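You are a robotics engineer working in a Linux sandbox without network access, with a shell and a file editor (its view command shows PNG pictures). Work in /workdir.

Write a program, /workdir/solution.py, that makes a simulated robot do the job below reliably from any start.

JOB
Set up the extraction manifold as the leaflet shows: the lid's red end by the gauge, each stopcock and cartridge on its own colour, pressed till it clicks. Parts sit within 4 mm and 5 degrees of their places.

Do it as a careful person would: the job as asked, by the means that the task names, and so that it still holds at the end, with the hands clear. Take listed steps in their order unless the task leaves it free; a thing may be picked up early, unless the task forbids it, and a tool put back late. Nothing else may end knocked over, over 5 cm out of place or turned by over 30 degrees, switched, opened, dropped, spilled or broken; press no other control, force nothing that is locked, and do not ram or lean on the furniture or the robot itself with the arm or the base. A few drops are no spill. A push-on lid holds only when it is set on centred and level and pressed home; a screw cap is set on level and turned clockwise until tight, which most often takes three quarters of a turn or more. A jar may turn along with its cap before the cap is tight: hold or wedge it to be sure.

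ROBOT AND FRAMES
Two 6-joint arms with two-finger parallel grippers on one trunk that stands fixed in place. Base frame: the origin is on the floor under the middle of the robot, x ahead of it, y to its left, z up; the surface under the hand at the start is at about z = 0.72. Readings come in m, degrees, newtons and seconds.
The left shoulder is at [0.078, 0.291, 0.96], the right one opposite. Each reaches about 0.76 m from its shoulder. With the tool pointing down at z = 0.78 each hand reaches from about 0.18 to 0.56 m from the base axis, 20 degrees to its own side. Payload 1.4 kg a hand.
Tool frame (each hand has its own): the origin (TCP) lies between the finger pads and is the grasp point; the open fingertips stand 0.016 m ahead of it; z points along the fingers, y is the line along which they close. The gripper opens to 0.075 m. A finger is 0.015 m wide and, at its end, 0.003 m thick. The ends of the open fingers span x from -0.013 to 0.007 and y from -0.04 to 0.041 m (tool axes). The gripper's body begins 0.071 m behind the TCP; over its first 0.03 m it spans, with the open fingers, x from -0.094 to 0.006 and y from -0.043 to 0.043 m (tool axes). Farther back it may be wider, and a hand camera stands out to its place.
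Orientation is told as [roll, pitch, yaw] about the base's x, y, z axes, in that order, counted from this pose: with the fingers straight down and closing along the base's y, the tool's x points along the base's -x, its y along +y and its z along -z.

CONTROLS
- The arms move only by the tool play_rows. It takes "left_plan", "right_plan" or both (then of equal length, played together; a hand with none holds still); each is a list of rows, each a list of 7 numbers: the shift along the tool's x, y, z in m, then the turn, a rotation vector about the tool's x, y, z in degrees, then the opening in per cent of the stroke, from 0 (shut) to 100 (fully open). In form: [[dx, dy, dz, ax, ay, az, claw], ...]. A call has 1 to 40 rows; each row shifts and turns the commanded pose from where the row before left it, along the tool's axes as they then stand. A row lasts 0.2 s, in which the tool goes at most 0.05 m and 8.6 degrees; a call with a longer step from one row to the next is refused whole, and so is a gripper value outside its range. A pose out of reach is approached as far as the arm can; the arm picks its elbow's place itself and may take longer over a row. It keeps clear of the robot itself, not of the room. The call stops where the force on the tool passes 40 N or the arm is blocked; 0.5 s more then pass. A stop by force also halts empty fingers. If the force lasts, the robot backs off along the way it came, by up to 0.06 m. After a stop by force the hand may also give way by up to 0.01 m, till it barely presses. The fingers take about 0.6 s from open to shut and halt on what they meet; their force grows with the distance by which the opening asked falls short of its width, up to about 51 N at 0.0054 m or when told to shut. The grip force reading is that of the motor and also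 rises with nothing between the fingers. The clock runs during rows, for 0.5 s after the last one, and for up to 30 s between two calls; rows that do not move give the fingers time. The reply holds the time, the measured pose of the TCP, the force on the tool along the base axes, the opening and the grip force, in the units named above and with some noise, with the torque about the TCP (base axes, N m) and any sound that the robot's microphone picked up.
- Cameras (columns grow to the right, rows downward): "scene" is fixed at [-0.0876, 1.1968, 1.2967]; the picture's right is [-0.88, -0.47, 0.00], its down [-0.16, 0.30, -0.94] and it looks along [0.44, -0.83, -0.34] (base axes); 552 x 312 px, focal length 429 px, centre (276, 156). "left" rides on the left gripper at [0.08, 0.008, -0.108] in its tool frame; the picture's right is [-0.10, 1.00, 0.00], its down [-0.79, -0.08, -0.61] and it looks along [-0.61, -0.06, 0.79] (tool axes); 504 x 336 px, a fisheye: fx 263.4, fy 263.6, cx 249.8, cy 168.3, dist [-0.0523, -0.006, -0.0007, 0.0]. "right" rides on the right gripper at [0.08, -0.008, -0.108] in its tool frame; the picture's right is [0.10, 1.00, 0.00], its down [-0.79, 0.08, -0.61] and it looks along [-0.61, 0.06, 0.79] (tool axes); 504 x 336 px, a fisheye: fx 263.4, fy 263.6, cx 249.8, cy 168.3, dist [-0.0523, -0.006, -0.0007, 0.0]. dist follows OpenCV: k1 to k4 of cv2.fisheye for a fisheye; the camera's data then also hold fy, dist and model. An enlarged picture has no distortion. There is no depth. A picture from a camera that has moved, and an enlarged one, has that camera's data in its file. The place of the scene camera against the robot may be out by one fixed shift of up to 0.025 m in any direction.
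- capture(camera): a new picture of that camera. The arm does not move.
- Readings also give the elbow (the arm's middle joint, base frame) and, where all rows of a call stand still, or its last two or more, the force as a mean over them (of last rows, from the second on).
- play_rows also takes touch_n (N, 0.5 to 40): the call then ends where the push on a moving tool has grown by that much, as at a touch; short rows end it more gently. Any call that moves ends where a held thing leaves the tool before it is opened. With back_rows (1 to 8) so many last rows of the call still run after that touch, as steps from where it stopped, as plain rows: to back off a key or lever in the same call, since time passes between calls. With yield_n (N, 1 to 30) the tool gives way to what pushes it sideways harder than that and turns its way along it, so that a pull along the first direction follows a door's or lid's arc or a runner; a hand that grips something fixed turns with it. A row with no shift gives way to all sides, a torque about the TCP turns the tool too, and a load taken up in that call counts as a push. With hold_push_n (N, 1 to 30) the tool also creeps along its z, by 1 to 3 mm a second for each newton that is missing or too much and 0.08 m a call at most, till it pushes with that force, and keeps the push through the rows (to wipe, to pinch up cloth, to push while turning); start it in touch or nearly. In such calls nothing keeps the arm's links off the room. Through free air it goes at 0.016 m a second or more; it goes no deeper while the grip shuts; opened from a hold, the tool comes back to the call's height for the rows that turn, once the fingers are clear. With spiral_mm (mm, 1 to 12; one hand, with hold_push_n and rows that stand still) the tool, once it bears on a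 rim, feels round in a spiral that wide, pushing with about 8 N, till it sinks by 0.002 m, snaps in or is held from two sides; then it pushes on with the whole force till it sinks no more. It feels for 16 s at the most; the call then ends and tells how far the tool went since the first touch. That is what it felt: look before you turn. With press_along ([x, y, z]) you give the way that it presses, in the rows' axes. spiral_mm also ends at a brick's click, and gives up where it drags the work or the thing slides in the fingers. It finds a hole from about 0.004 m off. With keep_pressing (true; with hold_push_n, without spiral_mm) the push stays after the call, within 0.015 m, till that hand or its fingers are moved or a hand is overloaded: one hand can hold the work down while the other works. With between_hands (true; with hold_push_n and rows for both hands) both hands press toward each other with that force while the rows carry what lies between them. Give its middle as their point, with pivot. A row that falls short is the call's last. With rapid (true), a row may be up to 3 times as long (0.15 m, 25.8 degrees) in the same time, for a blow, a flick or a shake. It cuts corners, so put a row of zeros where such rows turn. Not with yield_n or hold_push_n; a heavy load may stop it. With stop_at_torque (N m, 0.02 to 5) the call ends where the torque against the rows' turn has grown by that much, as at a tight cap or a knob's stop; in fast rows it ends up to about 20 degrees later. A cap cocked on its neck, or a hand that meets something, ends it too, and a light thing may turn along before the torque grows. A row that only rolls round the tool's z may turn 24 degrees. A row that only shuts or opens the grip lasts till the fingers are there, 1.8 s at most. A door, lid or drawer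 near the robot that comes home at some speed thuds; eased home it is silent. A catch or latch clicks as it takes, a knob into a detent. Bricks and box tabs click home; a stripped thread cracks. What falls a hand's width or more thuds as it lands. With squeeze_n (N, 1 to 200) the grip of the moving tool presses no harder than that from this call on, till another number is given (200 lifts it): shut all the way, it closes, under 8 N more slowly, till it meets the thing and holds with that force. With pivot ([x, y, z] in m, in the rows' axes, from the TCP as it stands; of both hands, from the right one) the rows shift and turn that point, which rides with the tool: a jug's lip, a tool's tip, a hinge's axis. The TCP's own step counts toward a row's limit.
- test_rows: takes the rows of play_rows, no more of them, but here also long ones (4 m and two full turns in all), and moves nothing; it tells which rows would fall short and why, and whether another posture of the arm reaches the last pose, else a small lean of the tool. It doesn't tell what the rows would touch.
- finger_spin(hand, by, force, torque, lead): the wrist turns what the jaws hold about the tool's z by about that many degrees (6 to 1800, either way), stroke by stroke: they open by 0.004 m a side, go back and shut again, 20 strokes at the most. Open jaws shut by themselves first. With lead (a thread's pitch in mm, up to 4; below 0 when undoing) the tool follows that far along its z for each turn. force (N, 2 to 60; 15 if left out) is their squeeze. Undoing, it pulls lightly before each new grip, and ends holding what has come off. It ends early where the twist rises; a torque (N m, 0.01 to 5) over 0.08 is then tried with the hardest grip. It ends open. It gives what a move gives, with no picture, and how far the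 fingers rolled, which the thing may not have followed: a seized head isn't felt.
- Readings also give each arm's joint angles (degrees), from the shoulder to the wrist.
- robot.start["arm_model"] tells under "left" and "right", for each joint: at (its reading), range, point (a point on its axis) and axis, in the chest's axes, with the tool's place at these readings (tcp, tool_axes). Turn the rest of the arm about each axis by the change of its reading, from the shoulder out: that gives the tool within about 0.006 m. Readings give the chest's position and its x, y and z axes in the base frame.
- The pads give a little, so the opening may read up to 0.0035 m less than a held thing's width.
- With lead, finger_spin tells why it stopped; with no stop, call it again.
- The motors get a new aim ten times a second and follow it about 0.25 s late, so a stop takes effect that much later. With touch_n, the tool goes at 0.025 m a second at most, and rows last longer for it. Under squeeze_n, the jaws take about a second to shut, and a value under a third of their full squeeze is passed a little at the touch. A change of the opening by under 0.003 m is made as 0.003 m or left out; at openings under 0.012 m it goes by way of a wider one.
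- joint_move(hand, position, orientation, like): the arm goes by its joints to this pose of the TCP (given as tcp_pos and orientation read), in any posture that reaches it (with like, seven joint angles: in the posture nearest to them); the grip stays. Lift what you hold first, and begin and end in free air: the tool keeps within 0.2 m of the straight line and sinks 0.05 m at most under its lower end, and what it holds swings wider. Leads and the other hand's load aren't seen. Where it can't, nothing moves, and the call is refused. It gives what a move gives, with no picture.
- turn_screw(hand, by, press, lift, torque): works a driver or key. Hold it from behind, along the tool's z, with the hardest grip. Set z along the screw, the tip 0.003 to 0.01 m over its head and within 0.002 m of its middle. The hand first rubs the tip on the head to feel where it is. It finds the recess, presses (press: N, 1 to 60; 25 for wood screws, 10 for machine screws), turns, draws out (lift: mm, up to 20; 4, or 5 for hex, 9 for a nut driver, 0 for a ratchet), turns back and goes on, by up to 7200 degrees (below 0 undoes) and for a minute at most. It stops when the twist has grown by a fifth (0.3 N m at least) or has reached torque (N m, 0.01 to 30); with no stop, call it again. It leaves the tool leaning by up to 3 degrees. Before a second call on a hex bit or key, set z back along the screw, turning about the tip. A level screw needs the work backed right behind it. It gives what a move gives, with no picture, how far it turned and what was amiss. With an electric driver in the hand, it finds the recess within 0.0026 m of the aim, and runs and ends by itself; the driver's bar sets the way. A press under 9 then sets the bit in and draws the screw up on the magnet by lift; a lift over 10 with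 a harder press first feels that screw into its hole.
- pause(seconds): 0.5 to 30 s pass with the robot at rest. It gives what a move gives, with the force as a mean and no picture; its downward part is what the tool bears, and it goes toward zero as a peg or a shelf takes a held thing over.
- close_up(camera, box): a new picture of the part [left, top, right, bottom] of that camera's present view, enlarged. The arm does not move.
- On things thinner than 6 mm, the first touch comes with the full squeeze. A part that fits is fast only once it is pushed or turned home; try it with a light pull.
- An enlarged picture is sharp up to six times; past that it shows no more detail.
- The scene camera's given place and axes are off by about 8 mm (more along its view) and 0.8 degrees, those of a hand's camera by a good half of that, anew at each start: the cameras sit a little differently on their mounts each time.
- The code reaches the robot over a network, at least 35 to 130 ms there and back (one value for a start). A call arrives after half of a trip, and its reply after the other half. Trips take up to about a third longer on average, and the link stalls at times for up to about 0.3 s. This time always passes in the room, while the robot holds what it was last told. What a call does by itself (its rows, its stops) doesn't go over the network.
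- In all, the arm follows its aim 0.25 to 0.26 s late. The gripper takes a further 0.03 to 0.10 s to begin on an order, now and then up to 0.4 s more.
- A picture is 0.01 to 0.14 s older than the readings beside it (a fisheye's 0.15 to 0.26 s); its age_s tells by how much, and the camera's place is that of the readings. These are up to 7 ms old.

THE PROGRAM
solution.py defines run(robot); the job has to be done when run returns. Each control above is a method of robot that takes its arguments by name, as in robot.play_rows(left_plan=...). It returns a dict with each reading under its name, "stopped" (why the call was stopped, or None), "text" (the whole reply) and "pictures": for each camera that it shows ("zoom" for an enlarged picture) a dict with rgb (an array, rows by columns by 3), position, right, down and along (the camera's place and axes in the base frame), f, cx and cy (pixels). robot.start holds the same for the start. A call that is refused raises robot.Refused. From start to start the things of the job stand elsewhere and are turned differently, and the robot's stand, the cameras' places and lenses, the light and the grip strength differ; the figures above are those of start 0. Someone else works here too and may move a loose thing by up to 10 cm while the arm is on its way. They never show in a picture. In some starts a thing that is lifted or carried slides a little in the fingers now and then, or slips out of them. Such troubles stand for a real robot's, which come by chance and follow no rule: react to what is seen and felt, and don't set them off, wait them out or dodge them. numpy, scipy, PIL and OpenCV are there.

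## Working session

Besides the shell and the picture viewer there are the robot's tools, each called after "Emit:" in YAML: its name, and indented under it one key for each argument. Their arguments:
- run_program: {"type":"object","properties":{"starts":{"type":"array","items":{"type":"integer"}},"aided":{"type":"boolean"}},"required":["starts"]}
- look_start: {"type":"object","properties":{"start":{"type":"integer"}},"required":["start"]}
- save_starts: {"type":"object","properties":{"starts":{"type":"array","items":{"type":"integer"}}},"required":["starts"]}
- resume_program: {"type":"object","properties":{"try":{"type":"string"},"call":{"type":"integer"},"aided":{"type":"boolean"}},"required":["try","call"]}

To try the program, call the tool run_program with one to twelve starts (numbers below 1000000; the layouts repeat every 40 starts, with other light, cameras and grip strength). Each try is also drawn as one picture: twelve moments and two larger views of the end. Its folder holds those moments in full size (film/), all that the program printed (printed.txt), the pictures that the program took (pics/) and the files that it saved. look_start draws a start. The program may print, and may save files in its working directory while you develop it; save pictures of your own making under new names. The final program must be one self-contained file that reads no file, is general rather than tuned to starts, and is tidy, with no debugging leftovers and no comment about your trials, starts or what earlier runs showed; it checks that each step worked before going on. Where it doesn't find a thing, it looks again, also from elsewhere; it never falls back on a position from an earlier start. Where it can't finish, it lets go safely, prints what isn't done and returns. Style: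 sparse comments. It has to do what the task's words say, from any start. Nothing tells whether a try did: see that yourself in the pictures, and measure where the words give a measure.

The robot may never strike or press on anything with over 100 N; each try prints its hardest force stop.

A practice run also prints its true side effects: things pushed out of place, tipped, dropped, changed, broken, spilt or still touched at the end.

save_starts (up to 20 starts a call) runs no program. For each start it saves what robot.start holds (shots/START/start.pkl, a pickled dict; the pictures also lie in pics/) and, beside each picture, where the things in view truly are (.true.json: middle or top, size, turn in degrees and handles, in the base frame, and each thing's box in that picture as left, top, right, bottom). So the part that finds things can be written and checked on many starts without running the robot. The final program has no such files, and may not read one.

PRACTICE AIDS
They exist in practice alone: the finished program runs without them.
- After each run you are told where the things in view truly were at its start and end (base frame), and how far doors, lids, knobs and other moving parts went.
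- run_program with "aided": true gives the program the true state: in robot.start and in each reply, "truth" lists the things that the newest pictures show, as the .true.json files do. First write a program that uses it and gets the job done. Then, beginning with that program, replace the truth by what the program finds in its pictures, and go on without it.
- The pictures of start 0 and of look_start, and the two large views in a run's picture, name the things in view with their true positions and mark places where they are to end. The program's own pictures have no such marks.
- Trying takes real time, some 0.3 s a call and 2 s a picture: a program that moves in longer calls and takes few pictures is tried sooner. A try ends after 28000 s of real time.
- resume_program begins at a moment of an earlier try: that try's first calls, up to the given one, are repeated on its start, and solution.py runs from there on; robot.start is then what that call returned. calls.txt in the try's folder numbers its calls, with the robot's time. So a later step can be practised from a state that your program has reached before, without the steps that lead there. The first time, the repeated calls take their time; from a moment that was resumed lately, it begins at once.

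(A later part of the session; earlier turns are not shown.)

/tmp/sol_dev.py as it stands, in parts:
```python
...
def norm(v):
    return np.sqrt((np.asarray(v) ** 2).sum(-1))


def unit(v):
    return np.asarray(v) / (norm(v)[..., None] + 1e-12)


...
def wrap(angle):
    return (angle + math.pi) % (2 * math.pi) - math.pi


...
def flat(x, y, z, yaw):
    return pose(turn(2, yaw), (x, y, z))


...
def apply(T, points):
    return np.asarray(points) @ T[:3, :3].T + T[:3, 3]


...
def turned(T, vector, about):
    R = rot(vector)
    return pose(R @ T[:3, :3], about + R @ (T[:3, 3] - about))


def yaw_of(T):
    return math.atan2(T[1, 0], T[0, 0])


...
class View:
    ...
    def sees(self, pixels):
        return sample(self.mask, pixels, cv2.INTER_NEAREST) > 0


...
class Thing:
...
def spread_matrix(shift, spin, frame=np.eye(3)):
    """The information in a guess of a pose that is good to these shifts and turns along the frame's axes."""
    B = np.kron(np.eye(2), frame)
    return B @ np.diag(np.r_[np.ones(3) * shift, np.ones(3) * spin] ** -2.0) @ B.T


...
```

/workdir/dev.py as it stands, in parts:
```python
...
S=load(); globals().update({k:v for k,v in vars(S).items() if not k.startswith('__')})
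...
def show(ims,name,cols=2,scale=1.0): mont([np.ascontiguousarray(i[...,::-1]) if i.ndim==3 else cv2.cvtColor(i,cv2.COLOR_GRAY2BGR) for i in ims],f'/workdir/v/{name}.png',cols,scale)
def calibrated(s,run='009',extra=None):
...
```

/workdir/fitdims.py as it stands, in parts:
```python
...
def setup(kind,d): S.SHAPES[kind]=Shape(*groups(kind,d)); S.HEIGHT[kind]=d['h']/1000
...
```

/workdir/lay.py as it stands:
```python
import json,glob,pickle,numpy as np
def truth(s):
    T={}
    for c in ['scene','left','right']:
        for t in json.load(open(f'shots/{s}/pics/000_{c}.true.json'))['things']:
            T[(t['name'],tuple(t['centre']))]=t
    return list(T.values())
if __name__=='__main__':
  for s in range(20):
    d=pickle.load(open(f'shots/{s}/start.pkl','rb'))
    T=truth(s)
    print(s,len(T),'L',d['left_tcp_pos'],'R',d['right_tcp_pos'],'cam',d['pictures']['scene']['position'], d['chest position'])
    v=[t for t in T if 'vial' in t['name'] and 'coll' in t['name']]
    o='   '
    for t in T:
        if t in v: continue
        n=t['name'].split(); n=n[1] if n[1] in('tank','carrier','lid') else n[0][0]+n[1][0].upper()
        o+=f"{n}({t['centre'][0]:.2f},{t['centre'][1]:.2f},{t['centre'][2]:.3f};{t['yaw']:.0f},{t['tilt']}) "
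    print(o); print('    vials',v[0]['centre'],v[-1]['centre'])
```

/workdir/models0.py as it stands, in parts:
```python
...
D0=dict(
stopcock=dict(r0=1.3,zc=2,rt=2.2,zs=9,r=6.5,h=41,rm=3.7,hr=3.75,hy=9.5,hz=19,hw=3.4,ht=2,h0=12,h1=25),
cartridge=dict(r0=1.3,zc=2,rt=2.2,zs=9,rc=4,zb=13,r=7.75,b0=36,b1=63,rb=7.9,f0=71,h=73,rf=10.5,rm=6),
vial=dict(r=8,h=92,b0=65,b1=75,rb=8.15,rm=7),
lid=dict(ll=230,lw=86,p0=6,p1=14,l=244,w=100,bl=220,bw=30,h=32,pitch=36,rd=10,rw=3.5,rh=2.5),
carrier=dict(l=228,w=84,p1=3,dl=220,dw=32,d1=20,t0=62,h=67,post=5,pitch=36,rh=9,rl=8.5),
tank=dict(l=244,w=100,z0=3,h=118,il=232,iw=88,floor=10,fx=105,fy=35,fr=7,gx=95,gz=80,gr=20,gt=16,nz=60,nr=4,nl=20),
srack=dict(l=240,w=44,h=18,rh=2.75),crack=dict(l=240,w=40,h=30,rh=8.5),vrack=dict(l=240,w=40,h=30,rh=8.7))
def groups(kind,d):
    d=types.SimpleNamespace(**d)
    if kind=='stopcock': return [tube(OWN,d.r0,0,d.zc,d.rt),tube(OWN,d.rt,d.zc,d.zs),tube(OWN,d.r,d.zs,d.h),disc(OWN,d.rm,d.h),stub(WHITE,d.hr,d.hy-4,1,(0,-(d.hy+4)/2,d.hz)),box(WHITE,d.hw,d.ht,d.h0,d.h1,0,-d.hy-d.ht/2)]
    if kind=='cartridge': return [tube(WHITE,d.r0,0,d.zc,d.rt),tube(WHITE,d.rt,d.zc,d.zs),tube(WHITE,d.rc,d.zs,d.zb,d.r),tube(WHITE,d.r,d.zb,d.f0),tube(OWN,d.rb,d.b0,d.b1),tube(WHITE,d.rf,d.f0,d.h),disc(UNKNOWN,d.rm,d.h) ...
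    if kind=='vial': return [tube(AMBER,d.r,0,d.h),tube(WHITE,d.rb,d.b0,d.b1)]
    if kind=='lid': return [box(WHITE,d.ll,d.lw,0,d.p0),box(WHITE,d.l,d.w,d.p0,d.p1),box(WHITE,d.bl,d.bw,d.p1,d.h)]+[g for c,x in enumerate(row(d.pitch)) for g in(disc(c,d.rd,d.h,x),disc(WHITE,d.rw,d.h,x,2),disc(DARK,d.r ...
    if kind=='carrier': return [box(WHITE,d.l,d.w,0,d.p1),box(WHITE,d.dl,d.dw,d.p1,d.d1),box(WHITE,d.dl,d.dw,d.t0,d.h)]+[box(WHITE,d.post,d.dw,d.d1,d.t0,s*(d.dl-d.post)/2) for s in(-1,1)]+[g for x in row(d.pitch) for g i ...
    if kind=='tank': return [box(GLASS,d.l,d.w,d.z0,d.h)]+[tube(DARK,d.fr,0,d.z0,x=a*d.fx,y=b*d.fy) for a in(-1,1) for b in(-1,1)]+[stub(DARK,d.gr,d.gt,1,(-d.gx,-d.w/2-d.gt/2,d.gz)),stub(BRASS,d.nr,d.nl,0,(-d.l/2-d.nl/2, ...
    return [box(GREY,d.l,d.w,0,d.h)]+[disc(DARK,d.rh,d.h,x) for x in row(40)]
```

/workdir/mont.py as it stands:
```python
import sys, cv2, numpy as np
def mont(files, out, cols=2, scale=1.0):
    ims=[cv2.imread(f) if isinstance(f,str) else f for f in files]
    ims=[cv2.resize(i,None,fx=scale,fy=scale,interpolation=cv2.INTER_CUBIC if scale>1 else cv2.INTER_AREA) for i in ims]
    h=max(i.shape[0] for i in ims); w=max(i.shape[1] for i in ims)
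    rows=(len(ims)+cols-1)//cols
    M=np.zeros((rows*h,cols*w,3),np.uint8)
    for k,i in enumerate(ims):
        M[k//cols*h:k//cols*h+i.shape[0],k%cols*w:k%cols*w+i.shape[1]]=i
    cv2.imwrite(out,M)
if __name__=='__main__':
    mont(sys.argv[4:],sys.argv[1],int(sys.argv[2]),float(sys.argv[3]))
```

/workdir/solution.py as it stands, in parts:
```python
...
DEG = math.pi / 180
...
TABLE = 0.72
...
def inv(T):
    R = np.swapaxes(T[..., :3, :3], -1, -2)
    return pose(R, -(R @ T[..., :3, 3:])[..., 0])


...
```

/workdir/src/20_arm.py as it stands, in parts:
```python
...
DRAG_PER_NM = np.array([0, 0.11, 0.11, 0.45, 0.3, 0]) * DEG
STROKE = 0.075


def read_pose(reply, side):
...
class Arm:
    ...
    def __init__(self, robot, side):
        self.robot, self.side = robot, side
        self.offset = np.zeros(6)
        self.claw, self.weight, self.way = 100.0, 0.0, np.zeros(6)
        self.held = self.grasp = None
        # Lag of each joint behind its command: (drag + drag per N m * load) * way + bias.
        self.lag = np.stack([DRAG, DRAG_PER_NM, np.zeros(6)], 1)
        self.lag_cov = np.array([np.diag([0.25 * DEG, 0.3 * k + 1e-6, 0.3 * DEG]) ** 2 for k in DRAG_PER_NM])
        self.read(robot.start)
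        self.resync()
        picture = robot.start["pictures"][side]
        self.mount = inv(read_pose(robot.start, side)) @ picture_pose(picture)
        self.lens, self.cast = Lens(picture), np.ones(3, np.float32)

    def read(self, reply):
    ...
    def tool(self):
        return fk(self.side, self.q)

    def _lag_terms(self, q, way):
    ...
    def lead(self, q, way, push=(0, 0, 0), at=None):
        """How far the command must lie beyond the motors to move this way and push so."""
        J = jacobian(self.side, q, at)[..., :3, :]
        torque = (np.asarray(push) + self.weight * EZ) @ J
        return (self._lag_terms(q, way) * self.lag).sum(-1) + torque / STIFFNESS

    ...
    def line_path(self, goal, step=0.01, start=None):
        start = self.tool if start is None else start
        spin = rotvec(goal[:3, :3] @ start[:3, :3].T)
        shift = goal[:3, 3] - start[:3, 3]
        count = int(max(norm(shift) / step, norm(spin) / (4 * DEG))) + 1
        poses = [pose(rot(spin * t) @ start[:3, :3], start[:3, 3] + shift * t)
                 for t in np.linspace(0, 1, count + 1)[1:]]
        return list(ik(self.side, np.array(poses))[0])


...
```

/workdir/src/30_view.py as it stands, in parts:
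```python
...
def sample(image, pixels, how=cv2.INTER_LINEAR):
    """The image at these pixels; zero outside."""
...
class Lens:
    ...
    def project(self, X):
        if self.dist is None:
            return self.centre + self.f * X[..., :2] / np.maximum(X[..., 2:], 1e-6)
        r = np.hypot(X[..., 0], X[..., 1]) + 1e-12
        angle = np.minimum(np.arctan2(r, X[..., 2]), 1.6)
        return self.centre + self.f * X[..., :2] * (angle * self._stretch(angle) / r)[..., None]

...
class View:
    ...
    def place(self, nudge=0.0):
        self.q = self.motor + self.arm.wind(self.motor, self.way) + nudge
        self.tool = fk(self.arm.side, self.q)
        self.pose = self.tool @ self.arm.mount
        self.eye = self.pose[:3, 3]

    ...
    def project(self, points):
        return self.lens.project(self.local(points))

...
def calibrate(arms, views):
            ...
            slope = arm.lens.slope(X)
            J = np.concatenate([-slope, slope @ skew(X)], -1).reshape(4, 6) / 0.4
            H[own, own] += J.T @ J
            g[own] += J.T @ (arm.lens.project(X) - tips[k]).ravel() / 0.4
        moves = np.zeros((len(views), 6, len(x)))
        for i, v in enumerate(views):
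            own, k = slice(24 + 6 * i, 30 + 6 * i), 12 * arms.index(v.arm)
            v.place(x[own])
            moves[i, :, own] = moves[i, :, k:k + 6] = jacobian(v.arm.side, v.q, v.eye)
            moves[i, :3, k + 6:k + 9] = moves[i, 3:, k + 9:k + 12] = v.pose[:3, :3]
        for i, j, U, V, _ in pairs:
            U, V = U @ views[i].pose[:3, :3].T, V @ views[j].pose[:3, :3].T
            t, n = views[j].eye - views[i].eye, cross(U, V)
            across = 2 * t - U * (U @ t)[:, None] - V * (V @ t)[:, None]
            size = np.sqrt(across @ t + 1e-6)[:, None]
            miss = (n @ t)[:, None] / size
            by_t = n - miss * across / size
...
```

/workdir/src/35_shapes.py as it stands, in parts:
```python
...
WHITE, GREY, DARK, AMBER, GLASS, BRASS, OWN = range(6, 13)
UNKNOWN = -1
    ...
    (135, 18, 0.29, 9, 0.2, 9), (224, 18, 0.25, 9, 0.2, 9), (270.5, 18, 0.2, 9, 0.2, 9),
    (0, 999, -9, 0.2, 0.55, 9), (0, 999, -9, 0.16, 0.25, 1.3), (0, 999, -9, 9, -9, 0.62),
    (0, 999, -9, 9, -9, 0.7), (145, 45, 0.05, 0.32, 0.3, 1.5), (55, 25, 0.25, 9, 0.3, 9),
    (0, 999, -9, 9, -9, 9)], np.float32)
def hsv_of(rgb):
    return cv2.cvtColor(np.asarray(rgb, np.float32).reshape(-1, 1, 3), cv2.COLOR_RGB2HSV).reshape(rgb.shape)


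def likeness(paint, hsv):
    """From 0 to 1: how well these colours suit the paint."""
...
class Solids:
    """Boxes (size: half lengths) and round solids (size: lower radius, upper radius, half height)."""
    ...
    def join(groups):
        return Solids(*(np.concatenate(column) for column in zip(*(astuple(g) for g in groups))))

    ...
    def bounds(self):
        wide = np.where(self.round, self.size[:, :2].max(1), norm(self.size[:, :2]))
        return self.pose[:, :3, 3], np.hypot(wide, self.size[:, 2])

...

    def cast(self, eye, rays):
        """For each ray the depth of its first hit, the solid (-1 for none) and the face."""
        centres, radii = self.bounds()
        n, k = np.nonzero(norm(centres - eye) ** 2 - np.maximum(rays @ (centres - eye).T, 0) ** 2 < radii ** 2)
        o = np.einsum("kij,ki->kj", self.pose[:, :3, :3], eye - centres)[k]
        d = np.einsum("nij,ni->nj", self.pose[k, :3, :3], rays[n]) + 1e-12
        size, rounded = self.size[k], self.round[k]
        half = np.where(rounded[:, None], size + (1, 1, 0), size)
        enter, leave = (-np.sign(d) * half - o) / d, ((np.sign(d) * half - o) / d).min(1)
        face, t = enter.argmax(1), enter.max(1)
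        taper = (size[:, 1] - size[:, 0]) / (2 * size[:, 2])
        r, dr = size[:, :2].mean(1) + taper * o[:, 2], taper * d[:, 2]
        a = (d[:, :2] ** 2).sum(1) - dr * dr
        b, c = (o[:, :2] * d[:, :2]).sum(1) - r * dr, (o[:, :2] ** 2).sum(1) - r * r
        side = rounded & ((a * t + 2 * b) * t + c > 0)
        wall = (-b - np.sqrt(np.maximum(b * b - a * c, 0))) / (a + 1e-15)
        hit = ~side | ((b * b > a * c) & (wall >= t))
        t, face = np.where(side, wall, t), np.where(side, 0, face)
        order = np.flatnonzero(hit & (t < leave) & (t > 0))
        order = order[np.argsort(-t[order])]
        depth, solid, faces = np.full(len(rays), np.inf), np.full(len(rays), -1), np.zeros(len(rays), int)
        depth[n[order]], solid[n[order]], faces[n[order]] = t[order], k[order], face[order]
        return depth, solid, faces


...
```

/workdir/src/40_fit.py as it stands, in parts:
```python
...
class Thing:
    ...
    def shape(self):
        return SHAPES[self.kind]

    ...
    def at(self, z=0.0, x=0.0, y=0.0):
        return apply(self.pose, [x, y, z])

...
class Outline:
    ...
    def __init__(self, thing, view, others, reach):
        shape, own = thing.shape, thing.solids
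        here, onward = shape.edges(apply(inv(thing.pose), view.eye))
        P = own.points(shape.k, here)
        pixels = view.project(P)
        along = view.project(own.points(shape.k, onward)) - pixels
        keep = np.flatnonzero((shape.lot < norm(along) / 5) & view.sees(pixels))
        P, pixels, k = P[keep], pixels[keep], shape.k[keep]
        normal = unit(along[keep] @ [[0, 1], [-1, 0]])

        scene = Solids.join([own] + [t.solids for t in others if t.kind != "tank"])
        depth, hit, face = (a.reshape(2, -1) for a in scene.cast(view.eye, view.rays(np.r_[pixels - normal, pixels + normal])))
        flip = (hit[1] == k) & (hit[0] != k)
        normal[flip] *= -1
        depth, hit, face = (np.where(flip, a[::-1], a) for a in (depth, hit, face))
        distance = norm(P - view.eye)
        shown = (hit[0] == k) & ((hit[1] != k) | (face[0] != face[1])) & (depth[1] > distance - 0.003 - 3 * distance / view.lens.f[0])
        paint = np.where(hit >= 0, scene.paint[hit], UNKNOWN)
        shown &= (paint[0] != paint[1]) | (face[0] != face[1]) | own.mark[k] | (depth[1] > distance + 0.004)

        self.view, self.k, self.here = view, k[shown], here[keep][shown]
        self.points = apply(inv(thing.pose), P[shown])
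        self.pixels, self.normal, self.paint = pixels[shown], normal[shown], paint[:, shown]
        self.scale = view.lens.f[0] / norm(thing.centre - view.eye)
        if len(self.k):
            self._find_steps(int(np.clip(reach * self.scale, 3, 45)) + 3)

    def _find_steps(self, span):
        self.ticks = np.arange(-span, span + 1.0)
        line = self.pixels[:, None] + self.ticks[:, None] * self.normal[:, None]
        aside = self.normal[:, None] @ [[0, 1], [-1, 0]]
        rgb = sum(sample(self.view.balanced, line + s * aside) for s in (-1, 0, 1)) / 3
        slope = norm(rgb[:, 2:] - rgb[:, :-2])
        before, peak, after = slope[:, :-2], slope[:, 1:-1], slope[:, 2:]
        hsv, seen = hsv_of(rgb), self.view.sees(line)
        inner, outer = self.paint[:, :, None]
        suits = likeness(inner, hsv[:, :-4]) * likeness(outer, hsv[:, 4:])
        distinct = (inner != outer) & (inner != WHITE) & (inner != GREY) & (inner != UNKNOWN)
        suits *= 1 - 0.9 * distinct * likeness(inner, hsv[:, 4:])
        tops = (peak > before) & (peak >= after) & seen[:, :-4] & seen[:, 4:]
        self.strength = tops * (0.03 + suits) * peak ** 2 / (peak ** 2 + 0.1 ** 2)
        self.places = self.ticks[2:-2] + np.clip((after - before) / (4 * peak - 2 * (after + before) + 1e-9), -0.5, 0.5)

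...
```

```bash
cd /workdir && python - <<'E'
p='/workdir/src/20_arm.py'; s=open(p).read()
s=s.replace("STROKE = 0.075\n","STROKE = 0.075\nLEAN = turned(np.eye(4), (0, -1.1 * DEG, 0), np.array([0.28, 0, TABLE]))\n")
s=s.replace("        self.offset = np.zeros(6)\n","        self.offset, self.base = np.zeros(6), LEAN\n")
s=s.replace("""        return fk(self.side, self.q)
""","""        return self.fk(self.q)

    def fk(self, q):
        return self.base @ fk(self.side, q)

    def ik(self, T):
        return ik(self.side, inv(self.base) @ T)

    def jacobian(self, q, point=None):
        point = None if point is None else apply(inv(self.base), point)
        return np.kron(np.eye(2), self.base[:3, :3]) @ jacobian(self.side, q, point)
""")
s=s.replace("J = jacobian(self.side, q, at)[..., :3, :]","J = self.jacobian(q, at)[..., :3, :]")
s=s.replace("return list(ik(self.side, np.array(poses))[0])","return list(self.ik(np.array(poses))[0])")
open(p,'w').write(s)
p='/workdir/src/30_view.py'; s=open(p).read()
s=s.replace("self.tool = fk(self.arm.side, self.q)","self.tool = self.arm.fk(self.q)").replace("jacobian(v.arm.side, v.q, v.eye)","v.arm.jacobian(v.q, v.eye)")
open(p,'w').write(s)
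E
cat > t27.py <<'E'
from fitdims import *
import lay
d=dict(D0['lid'],p0=8.8,p1=15,bl=216,bw=28,pitch=35,rd=11.2,rw=3.8,rh=2.25); setup('lid',d)
inst=[]
for s in range(12):
    A,V,pts=calibrated(s); T=[t for t in lay.truth(s) if 'lid' in t['name']][0]
    t=Thing('lid',flat(*T['centre'][:2],.72,T['yaw']*DEG)); vs=[v for v in V if norm(v.eye-t.centre)<.5]
    pr=spread_matrix([.02,.02,.01],[.05,.05,.2])
    for r in(.015,.004): f=fit(t,vs,[],pr,r); t=f.thing
    print(len(vs),round(f.quality,2),f.count,((f.thing.centre-T['centre'])*1e3).round(1),f.thing.axis,round(yaw_of(f.thing.pose)/DEG-T['yaw'],1))
    if f.quality>.6: inst.append((t,vs,pr))
def ortho(v,z,c,yaw,w,h,res):
    X,Y=np.meshgrid(np.arange(-w,w,res),np.arange(h,-h,-res)); return sample(v.rgb,v.project(apply(flat(*c,z,yaw),np.stack([X,Y,0*X],-1))))
A,V,pts,Z=calibrated(3,extra='005')
show([ortho(v,z,(.548,.514),-91*DEG,.13,.06,.0005) for v in Z[4:8] for z in (.723,.74,.787)],'d',3)
E
python t27.py
```

```text
6 0.73 1005 [-7.1  2.9 -0.8] [0.006 0.001 1.   ] 0.1
4 0.74 933 [  3.2 -10.5  -0.6] [-0.002  0.003  1.   ] -0.2
7 0.79 890 [-1.8 -1.  -0.1] [-0.005 -0.005  1.   ] 0.3
8 0.77 1506 [  2.8 -11.7  -2.9] [0.006 0.001 1.   ] -1.5
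5 0.8 748 [-9.7  3.6 -1.5] [ 0.001 -0.001  1.   ] 0.2
8 0.44 1221 [ 11.3  18.8 -10.9] [-0.216 -0.077  0.973] 1.5
6 0.71 773 [-11.7  -1.6   0. ] [-0.011 -0.005  1.   ] 0.2
5 0.28 823 [-3.3  4.1 -0.9] [ 0.115 -0.238  0.964] 1.9
3 0.73 471 [-15.2  -6.1   2.6] [-0.007 -0.003  1.   ] -0.0
3 0.74 446 [-2.8 16.6 -0.4] [-0.009  0.002  1.   ] 1.8
8 0.3 1479 [-12.2   1.4   1.6] [0.112 0.07  0.991] -5.4
9 0.71 1912 [ 0.6  3.8 -0.7] [0.002 0.004 1.   ] -0.1
```

View /workdir/v/d.png

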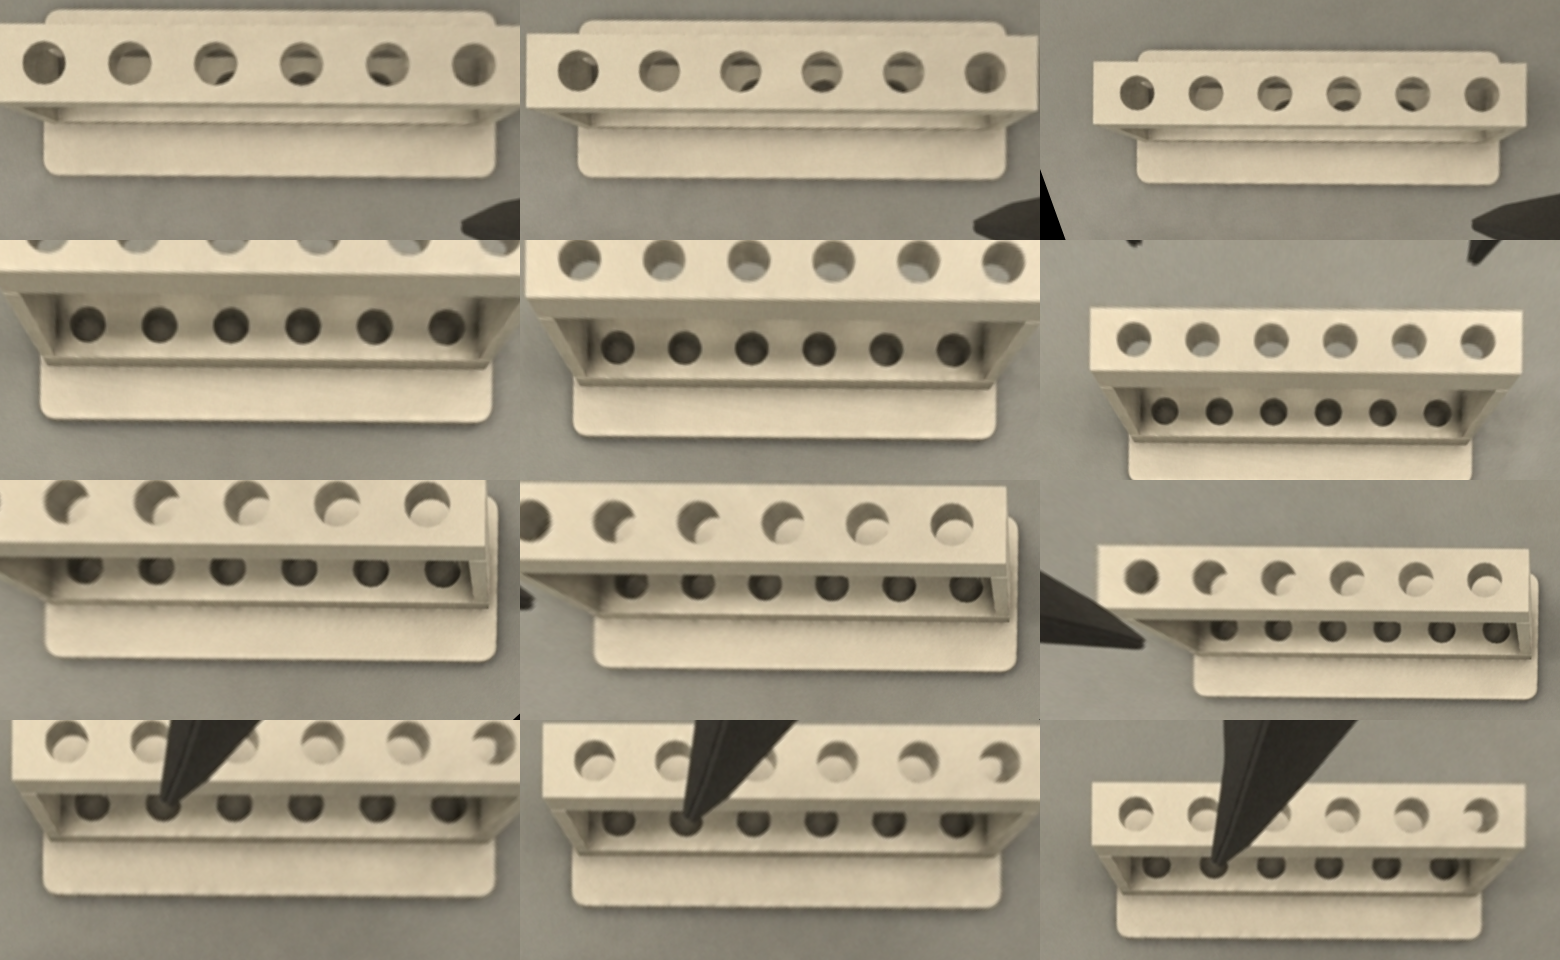

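```bash
cd /workdir && cat >> dev.py <<'E'
def ortho(v,T,w,h,res):
    X,Y=np.meshgrid(np.arange(-w,w,res),np.arange(h,-h,-res)); return sample(v.rgb,v.project(apply(T,np.stack([X,Y,0*X],-1))))
E
cat > t28.py <<'E'
from dev import *
A,V,pts,Z=calibrated(3,extra='005')
ims=[ortho(v,flat(.435,.224,z,160.5*DEG),.16,.08,.0004) for v in Z[0:4] for z in (.721,.836)]
show([np.clip((i.astype(float)-50)*2,0,255).astype(np.uint8) for i in ims],'d',2)
E
python t28.py
```

```text
(no output)
```

View /workdir/v/d.png

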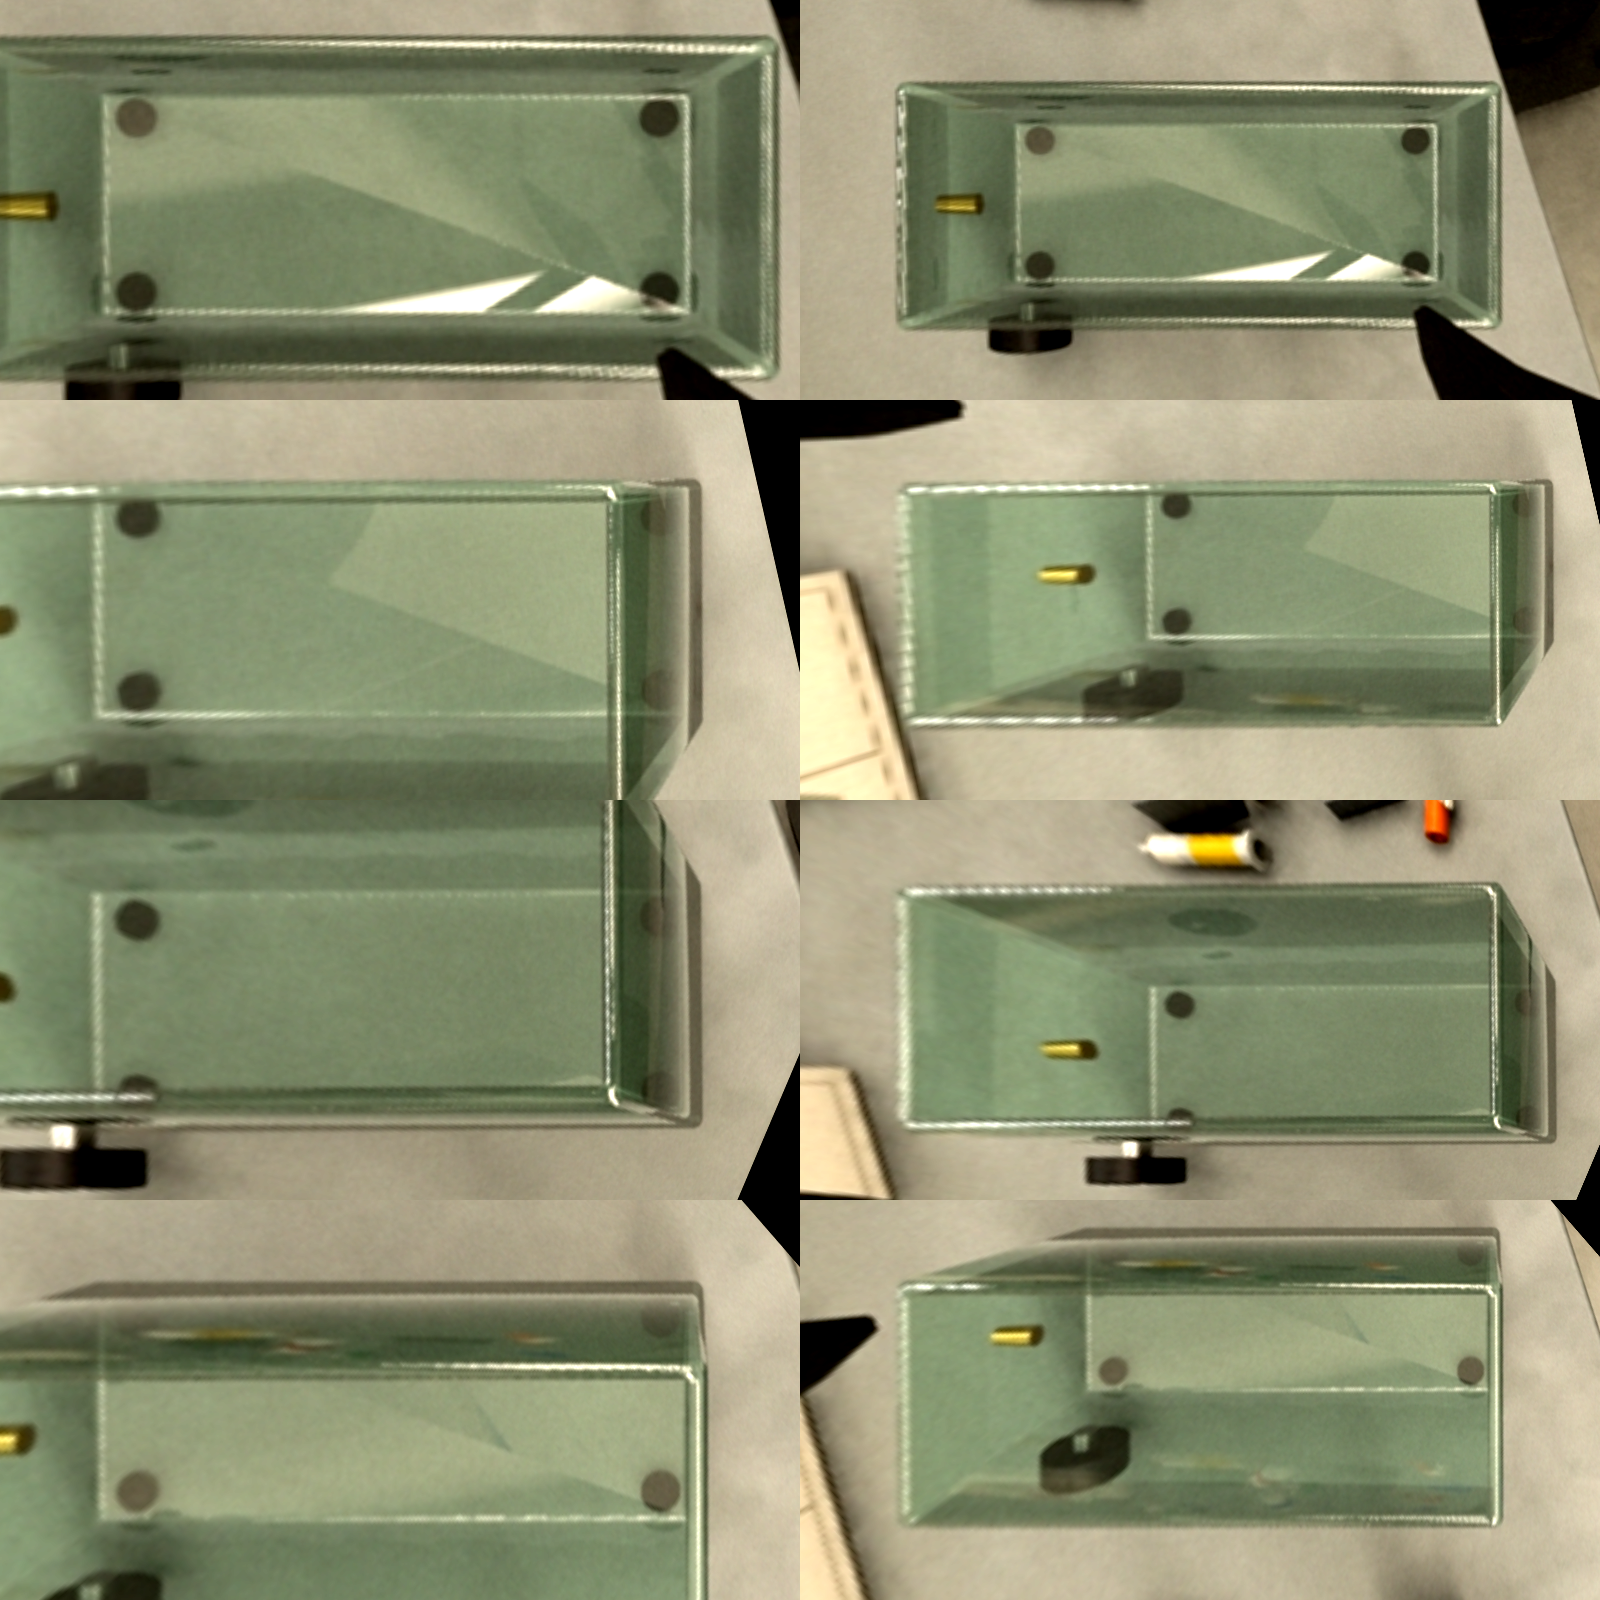

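```bash
cd /workdir && python - <<'E'
p='/workdir/src/35_shapes.py'; s=open(p).read()
s=s.replace('''    def cast(self, eye, rays):
        """For each ray the depth of its first hit, the solid (-1 for none) and the face."""
        centres, radii = self.bounds()
        n, k = np.nonzero(norm(centres - eye) ** 2 - np.maximum(rays @ (centres - eye).T, 0) ** 2 < radii ** 2)
''','''    def cast(self, eye, rays, on_glass=False):
        """For each ray the depth of its first hit, the solid (-1 for none) and the face."""
        centres, radii = self.bounds()
        near = norm(centres - eye) ** 2 - np.maximum(rays @ (centres - eye).T, 0) ** 2 < radii ** 2
        n, k = np.nonzero(near & (np.reshape(on_glass, (-1, 1)) | (self.paint != GLASS)))
''')
s=s.replace("(0, 999, -9, 9, -9, 0.62),\n    (0, 999, -9, 9, -9, 0.7), (145, 45, 0.05, 0.32, 0.3, 1.5),","(0, 999, -9, 9, -9, 0.8),\n    (0, 999, -9, 9, -9, 0.8), (145, 45, 0.06, 0.32, 0.3, 1.5),")
open(p,'w').write(s)
p='/workdir/src/40_fit.py'; s=open(p).read()
s=s.replace('''        scene = Solids.join([own] + [t.solids for t in others if t.kind != "tank"])
        depth, hit, face = (a.reshape(2, -1) for a in scene.cast(view.eye, view.rays(np.r_[pixels - normal, pixels + normal])))
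''','''        scene = Solids.join([own] + [t.solids for t in others])
        rays, on_glass = view.rays(np.r_[pixels - normal, pixels + normal]), np.tile(own.paint[k] == GLASS, 2)
        depth, hit, face = (a.reshape(2, -1) for a in scene.cast(view.eye, rays, on_glass))
''')
s=s.replace('''        shown &= (paint[0] != paint[1]) | (face[0] != face[1]) | own.mark[k] | (depth[1] > distance + 0.004)
''','''        alike = paint[0] == paint[1]
        shown &= ~alike | (((face[0] != face[1]) | own.mark[k] | (depth[1] > distance + 0.004)) & (paint[0] != GLASS))
''')
s=s.replace('''        suits = likeness(inner, hsv[:, :-4]) * likeness(outer, hsv[:, 4:])
        distinct = (inner != outer) & (inner != WHITE) & (inner != GREY) & (inner != UNKNOWN)
        suits *= 1 - 0.9 * distinct * likeness(inner, hsv[:, 4:])
''','''        inside, outside = hsv[:, :-4], hsv[:, 4:]
        suits = likeness(np.where(inner == GLASS, UNKNOWN, inner), inside) * likeness(outer, outside)
        coloured = (inner >= 0) & (inner < WHITE) | (inner == GLASS) | (inner == BRASS)
        suits *= 1 - 0.9 * (coloured & (inner != outer)) * likeness(inner, outside)
        suits *= (inside[..., 2] < outside[..., 2]) | ~np.isin(inner, (DARK, AMBER, GLASS)) | np.isin(outer, (DARK, AMBER))
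''')
open(p,'w').write(s)
p='/workdir/models0.py'; s=open(p).read()
s=s.replace("lid=dict(ll=230,lw=86,p0=6,p1=14,l=244,w=100,bl=220,bw=30,h=32,pitch=36,rd=10,rw=3.5,rh=2.5)","lid=dict(ll=232,lw=88,p0=8.8,p1=15,l=244,w=100,bl=216,bw=28,h=32,pitch=35,rd=11.2,rw=3.8,rh=2.3)")
s=s.replace("carrier=dict(l=228,w=84,p1=3,dl=220,dw=32,d1=20,t0=62,h=67,post=5,pitch=36,rh=9,rl=8.5)","carrier=dict(l=228,w=84,p1=4,dl=218,dw=32,d1=13,t0=55,h=67,post=6,pitch=35,rh=8.75,rl=8.75)")
s=s.replace("fx=105,fy=35,fr=7,gx=95,gz=80,gr=20,gt=16,nz=60,nr=4,nl=20","fx=104.5,fy=35,fr=8,gx=93,gz=60,gr=17,gt=12,nz=60,nr=4,nl=20")
s=s.replace("(-d.gx,-d.w/2-d.gt/2,d.gz)","(-d.gx,-72+d.gt/2,d.gz)")
s=s.replace("srack=","_s=").replace("crack=","_c=").replace("vrack=","_v=")
s=s.replace("def groups","for a,b in (('_s','stopcock rack'),('_c','cartridge rack'),('_v','vial rack')): D0[b]=D0.pop(a)\ndef groups")
open(p,'w').write(s)
E
cat > src/50_find.py <<'E'
# ---------------------------------------------------------------- finding things

BENCH = ((0.2, -0.66), (0.82, 0.76))
CELL = 0.003
LIGHT = 20
RESTING = spread_matrix((0.02, 0.02, 0.001), (0.001, 0.001, 0.2))


def spots(cue, z, places, size, weight):
    return [(cue, z, x, y, size, size, 5, weight / len(places)) for x, y in places]


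def holes(z, pitch, size, weight):
    return spots(LIGHT, z, [(x, 0) for x in row(pitch)], size, -weight)


# What gives each big thing away from above: a cue at a height, in a patch (middle, length, width)
# against a border round it, with a weight.
SIGNS = {
    "lid": [(c, 32, x, 0, 16, 16, 8, 1 / 6) for c, x in enumerate(row(35))],
    "tank": [(GLASS, 6, 0, 0, 240, 96, 25, 1)] + spots(LIGHT, 3, list(product((-104, 104), (-35, 35))), 11, -3),
    "carrier": [(LIGHT, 4, 0, 0, 228, 84, 12, 1)] + holes(67, 35, 12, 3),
    "vial rack": [(LIGHT, 20, 0, 0, 240, 40, 10, -2)] + holes(92, 40, 12, 3),
    "stopcock rack": [(LIGHT, 12, 0, 0, 240, 44, 10, -2)] + holes(18, 40, 5, 4),
    "cartridge rack": [(LIGHT, 20, 0, 0, 240, 40, 10, -2)] + holes(30, 40, 12, 2),
}


class Overhead:
    """Maps of level planes, as the views show them on average."""

    def __init__(self, views, region):
        self.views, self.planes = views, {}
        self.xy = np.stack(np.meshgrid(*(np.arange(a, b, CELL) for a, b in zip(*region))), -1)

    def map(self, cue, height):
        if height not in self.planes:
            P = np.dstack([self.xy, np.full(self.xy.shape[:2], TABLE + height / 1000)])
            self.planes[height] = []
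            for v in self.views:
                pixels = v.project(P.astype(np.float32))
                weight = v.sees(pixels) * np.clip(1.3 - norm(P - v.eye) / 0.6, 0, 1) ** 2 * (v.eye[2] - P[..., 2] > 0.35 * norm(P - v.eye))
                self.planes[height].append((pixels[weight > 0], weight > 0, weight[weight > 0], v))
        total, weights = np.zeros((2,) + self.xy.shape[:2], np.float32)
        for pixels, where, weight, v in self.planes[height]:
            rgb = sample(v.balanced, pixels)
            if len(rgb):
                total[where] += weight * (np.minimum(rgb.mean(-1), 1.5) - 1 if cue == LIGHT else likeness(cue, hsv_of(rgb)))
                weights[where] += weight
        return total / (weights + 0.03)

    def search(self, signs, count):
        """The likeliest places and turns for these signs."""
        maps = {key: self.map(*key) for key in {sign[:2] for sign in signs}}
        ticks = np.arange(-55, 56) * CELL * 1000
        X, Y = np.meshgrid(ticks, ticks)
        found = []
        for yaw in np.arange(0, 360 if len(maps) > 3 else 180, 3) * DEG:
            along, across = X * math.cos(yaw) + Y * math.sin(yaw), Y * math.cos(yaw) - X * math.sin(yaw)
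            kernels = dict.fromkeys(maps, 0)
            for cue, z, x, y, length, width, border, weight in signs:
                out = np.maximum(abs(along - x) - length / 2, abs(across - y) - width / 2)
                patch, whole = np.clip(0.5 - out / 3, 0, 1), np.clip(0.5 - (out - border) / 3, 0, 1)
                kernels[cue, z] += weight * (patch / patch.sum() - (whole - patch) / (whole - patch).sum())
            score = sum(cv2.filter2D(maps[key], -1, kernels[key].astype(np.float32)) for key in maps)
            peaks = (score == cv2.dilate(score, np.ones((7, 7)))) & (score > max(0.6 * score.max(), 0.05))
            found += [(s, *xy, yaw) for s, xy in zip(score[peaks], self.xy[peaks])]
        best = []
        for s, x, y, yaw in sorted(found, reverse=True):
            if all(math.hypot(x - a, y - b) > 0.02 or abs(wrap(2 * (yaw - c))) > 0.5 for _, a, b, c in best):
                best.append((s, x, y, yaw))
                if len(best) == count:
                    break
        return [(s, flat(x, y, TABLE, yaw)) for s, x, y, yaw in best]


def best_views(thing, views, count):
    """The views that show the thing largest and from above."""
    def worth(v):
        points = np.array([thing.at(HEIGHT[thing.kind] * z, LENGTH.get(thing.kind, 0) * x) for z in (0, 1) for x in (-0.5, 0, 0.5)])
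        away = v.eye - thing.centre
        return v.sees(v.project(points)).mean() ** 2 * min(v.lens.f[0], 600) / norm(away) * max(unit(away)[2], 0) ** 0.5
    return [v for w, v in sorted(((worth(v), v) for v in views), key=lambda pair: pair[0])[-count:] if w > 50]
E
cat >> fitdims.py <<'E'
S.LENGTH={k:d['l']/1000 for k,d in D0.items() if 'l' in d}
def align(s,found):
    import lay
    T={t['name'].split()[1]:t for t in lay.truth(s)}
    return T
E
cat > t29.py <<'E'
from fitdims import *
import lay
out=[]
for s in range(12):
    A,V,pts=calibrated(s); t0=time.process_time(); O=Overhead(V,BENCH); o=f'{s} '; th=[]
    for kind in SIGNS:
        c=O.search(SIGNS[kind],4); o+=f"\n   {kind:15}"+' '.join(f"{sc:.2f}({T[0,3]:.3f},{T[1,3]:.3f},{yaw_of(T)/DEG:.0f})" for sc,T in c)
    T={t['name'].split()[1]:t for t in lay.truth(s)}
    if s in(0,3,8,9,10): print(o,round(time.process_time()-t0,1),[(k,T[k]['centre'][:2],T[k]['yaw']) for k in('lid','tank','carrier')])
    if s in(0,8): out+=[np.clip(128+O.map(LIGHT,z)*200,0,255).astype(np.uint8).T[::-1,::-1] for z in(3,18,30,67,92)]+[np.clip(O.map(GLASS,6)*255,0,255).astype(np.uint8).T[::-1,::-1]]
show(out,'d',3,1.15)
E
python t29.py
```

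```text
0 
   lid            0.62(0.629,-0.126,141) 0.20(0.620,-0.135,126) 0.19(0.638,-0.111,156) 0.18(0.641,-0.114,126)
   tank           0.81(0.581,0.705,0) 0.80(0.542,0.705,0) 0.79(0.809,0.705,0) 0.79(0.413,0.705,0)
   carrier        1.22(0.524,0.354,84) 1.02(0.521,0.318,84) 0.96(0.527,0.387,84) 0.82(0.515,0.285,81)
   vial rack      1.34(0.332,0.348,102) 1.14(0.323,0.387,102) 1.12(0.338,0.309,102) 0.93(0.314,0.426,102)
   stopcock rack  0.85(0.362,-0.123,90) 0.80(0.818,0.657,0) 0.79(0.752,0.657,0) 0.79(0.710,0.657,0)
   cartridge rack 0.57(0.803,0.648,0) 0.56(0.767,0.648,0) 0.55(0.725,0.648,0) 0.51(0.566,-0.162,141) 9.6 [('lid', [0.638, -0.128], 140.0), ('tank', [0.518, 0.132], 0.0), ('carrier', [0.533, 0.354], -98.0)]
3 
   lid            0.71(0.647,-0.084,-9) 0.21(0.644,-0.096,-24) 0.19(0.647,-0.072,6) 0.18(0.650,-0.069,-24)
   tank           0.64(0.434,0.222,162) 0.60(0.635,0.747,174) 0.54(0.665,0.495,0) 0.51(0.668,0.567,0)
   carrier        1.37(0.557,0.507,90) 1.12(0.557,0.543,90) 1.05(0.557,0.474,90) 0.89(0.557,0.576,90)
   vial rack      1.35(0.431,0.546,84) 1.22(0.428,0.507,84) 1.18(0.437,0.585,84) 0.98(0.425,0.468,84)
   stopcock rack  0.85(0.554,0.507,87) 0.82(0.554,0.540,87) 0.81(0.551,0.471,87) 0.72(0.557,0.582,87)
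   cartridge rack 0.59(0.548,0.537,87) 0.59(0.548,0.501,90) 0.57(0.545,0.480,90) 0.56(0.434,-0.003,93) 9.0 [('lid', [0.647, -0.073], -8.0), ('tank', [0.44, 0.241], 162.0), ('carrier', [0.544, 0.522], -90.0)]
8 
   lid            0.67(0.689,-0.396,-84) 0.21(0.674,-0.393,-99) 0.19(0.704,-0.390,-69) 0.18(0.701,-0.396,-99)
   tank           0.82(0.398,0.573,90) 0.77(0.464,0.504,0) 0.77(0.764,0.501,0) 0.76(0.818,0.501,0)
   carrier        1.32(0.548,0.318,15) 1.12(0.584,0.327,15) 1.08(0.515,0.309,15) 0.94(0.617,0.336,15)
   vial rack      1.02(0.365,0.204,90) 0.91(0.365,0.243,93) 0.85(0.368,0.165,90) 0.70(0.368,0.123,90)
   stopcock rack  0.91(0.629,-0.402,96) 0.74(0.377,-0.327,90) 0.72(0.623,-0.348,93) 0.70(0.629,-0.426,99)
   cartridge rack 0.84(0.614,-0.390,96) 0.67(0.620,-0.420,99) 0.61(0.614,-0.363,90) 0.57(0.470,-0.330,84) 9.0 [('lid', [0.7, -0.388], -85.0), ('tank', [0.597, -0.048], 94.0), ('carrier', [0.56, 0.324], 16.0)]
9 
   lid            0.71(0.680,-0.363,93) 0.22(0.692,-0.363,78) 0.20(0.668,-0.360,78) 0.19(0.665,-0.363,108)
   tank           0.91(0.323,0.579,90) 0.87(0.803,0.522,0) 0.86(0.782,0.522,0) 0.74(0.656,0.588,90)
   carrier        1.34(0.536,0.225,102) 1.16(0.542,0.189,102) 1.10(0.530,0.258,102) 0.90(0.521,0.291,102)
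   vial rack      1.10(0.287,0.207,90) 0.99(0.287,0.168,87) 0.94(0.290,0.246,87) 0.82(0.284,0.126,87)
   stopcock rack  0.82(0.620,-0.348,93) 0.79(0.623,-0.375,93) 0.75(0.365,-0.318,93) 0.69(0.620,-0.315,93)
   cartridge rack 0.76(0.608,-0.354,93) 0.62(0.611,-0.384,96) 0.59(0.461,-0.336,93) 0.55(0.614,-0.423,96) 9.1 [('lid', [0.683, -0.378], 90.0), ('tank', [0.507, -0.055], -90.0), ('carrier', [0.556, 0.214], -81.0)]
10 
   lid            0.57(0.608,-0.099,-54) 0.17(0.617,-0.087,-39) 0.17(0.596,-0.108,-39) 0.16(0.593,-0.105,-69)
   tank           0.47(0.479,0.741,96) 0.46(0.431,0.240,6) 0.42(0.521,0.606,132) 0.42(0.440,0.726,60)
   carrier        1.08(0.530,0.531,90) 0.89(0.530,0.498,90) 0.81(0.530,0.567,90) 0.74(0.530,0.462,90)
   vial rack      0.94(0.398,0.540,81) 0.86(0.392,0.501,81) 0.81(0.407,0.582,81) 0.73(0.383,0.459,81)
   stopcock rack  0.87(0.512,0.747,0) 0.84(0.488,0.747,0) 0.80(0.524,0.528,87) 0.79(0.527,0.567,87)
   cartridge rack 0.63(0.518,0.519,90) 0.62(0.521,0.564,87) 0.61(0.506,0.732,0) 0.60(0.548,-0.135,126) 9.0 [('lid', [0.623, -0.095], -53.0), ('tank', [0.452, 0.254], -173.0), ('carrier', [0.536, 0.53], -89.0)]
```

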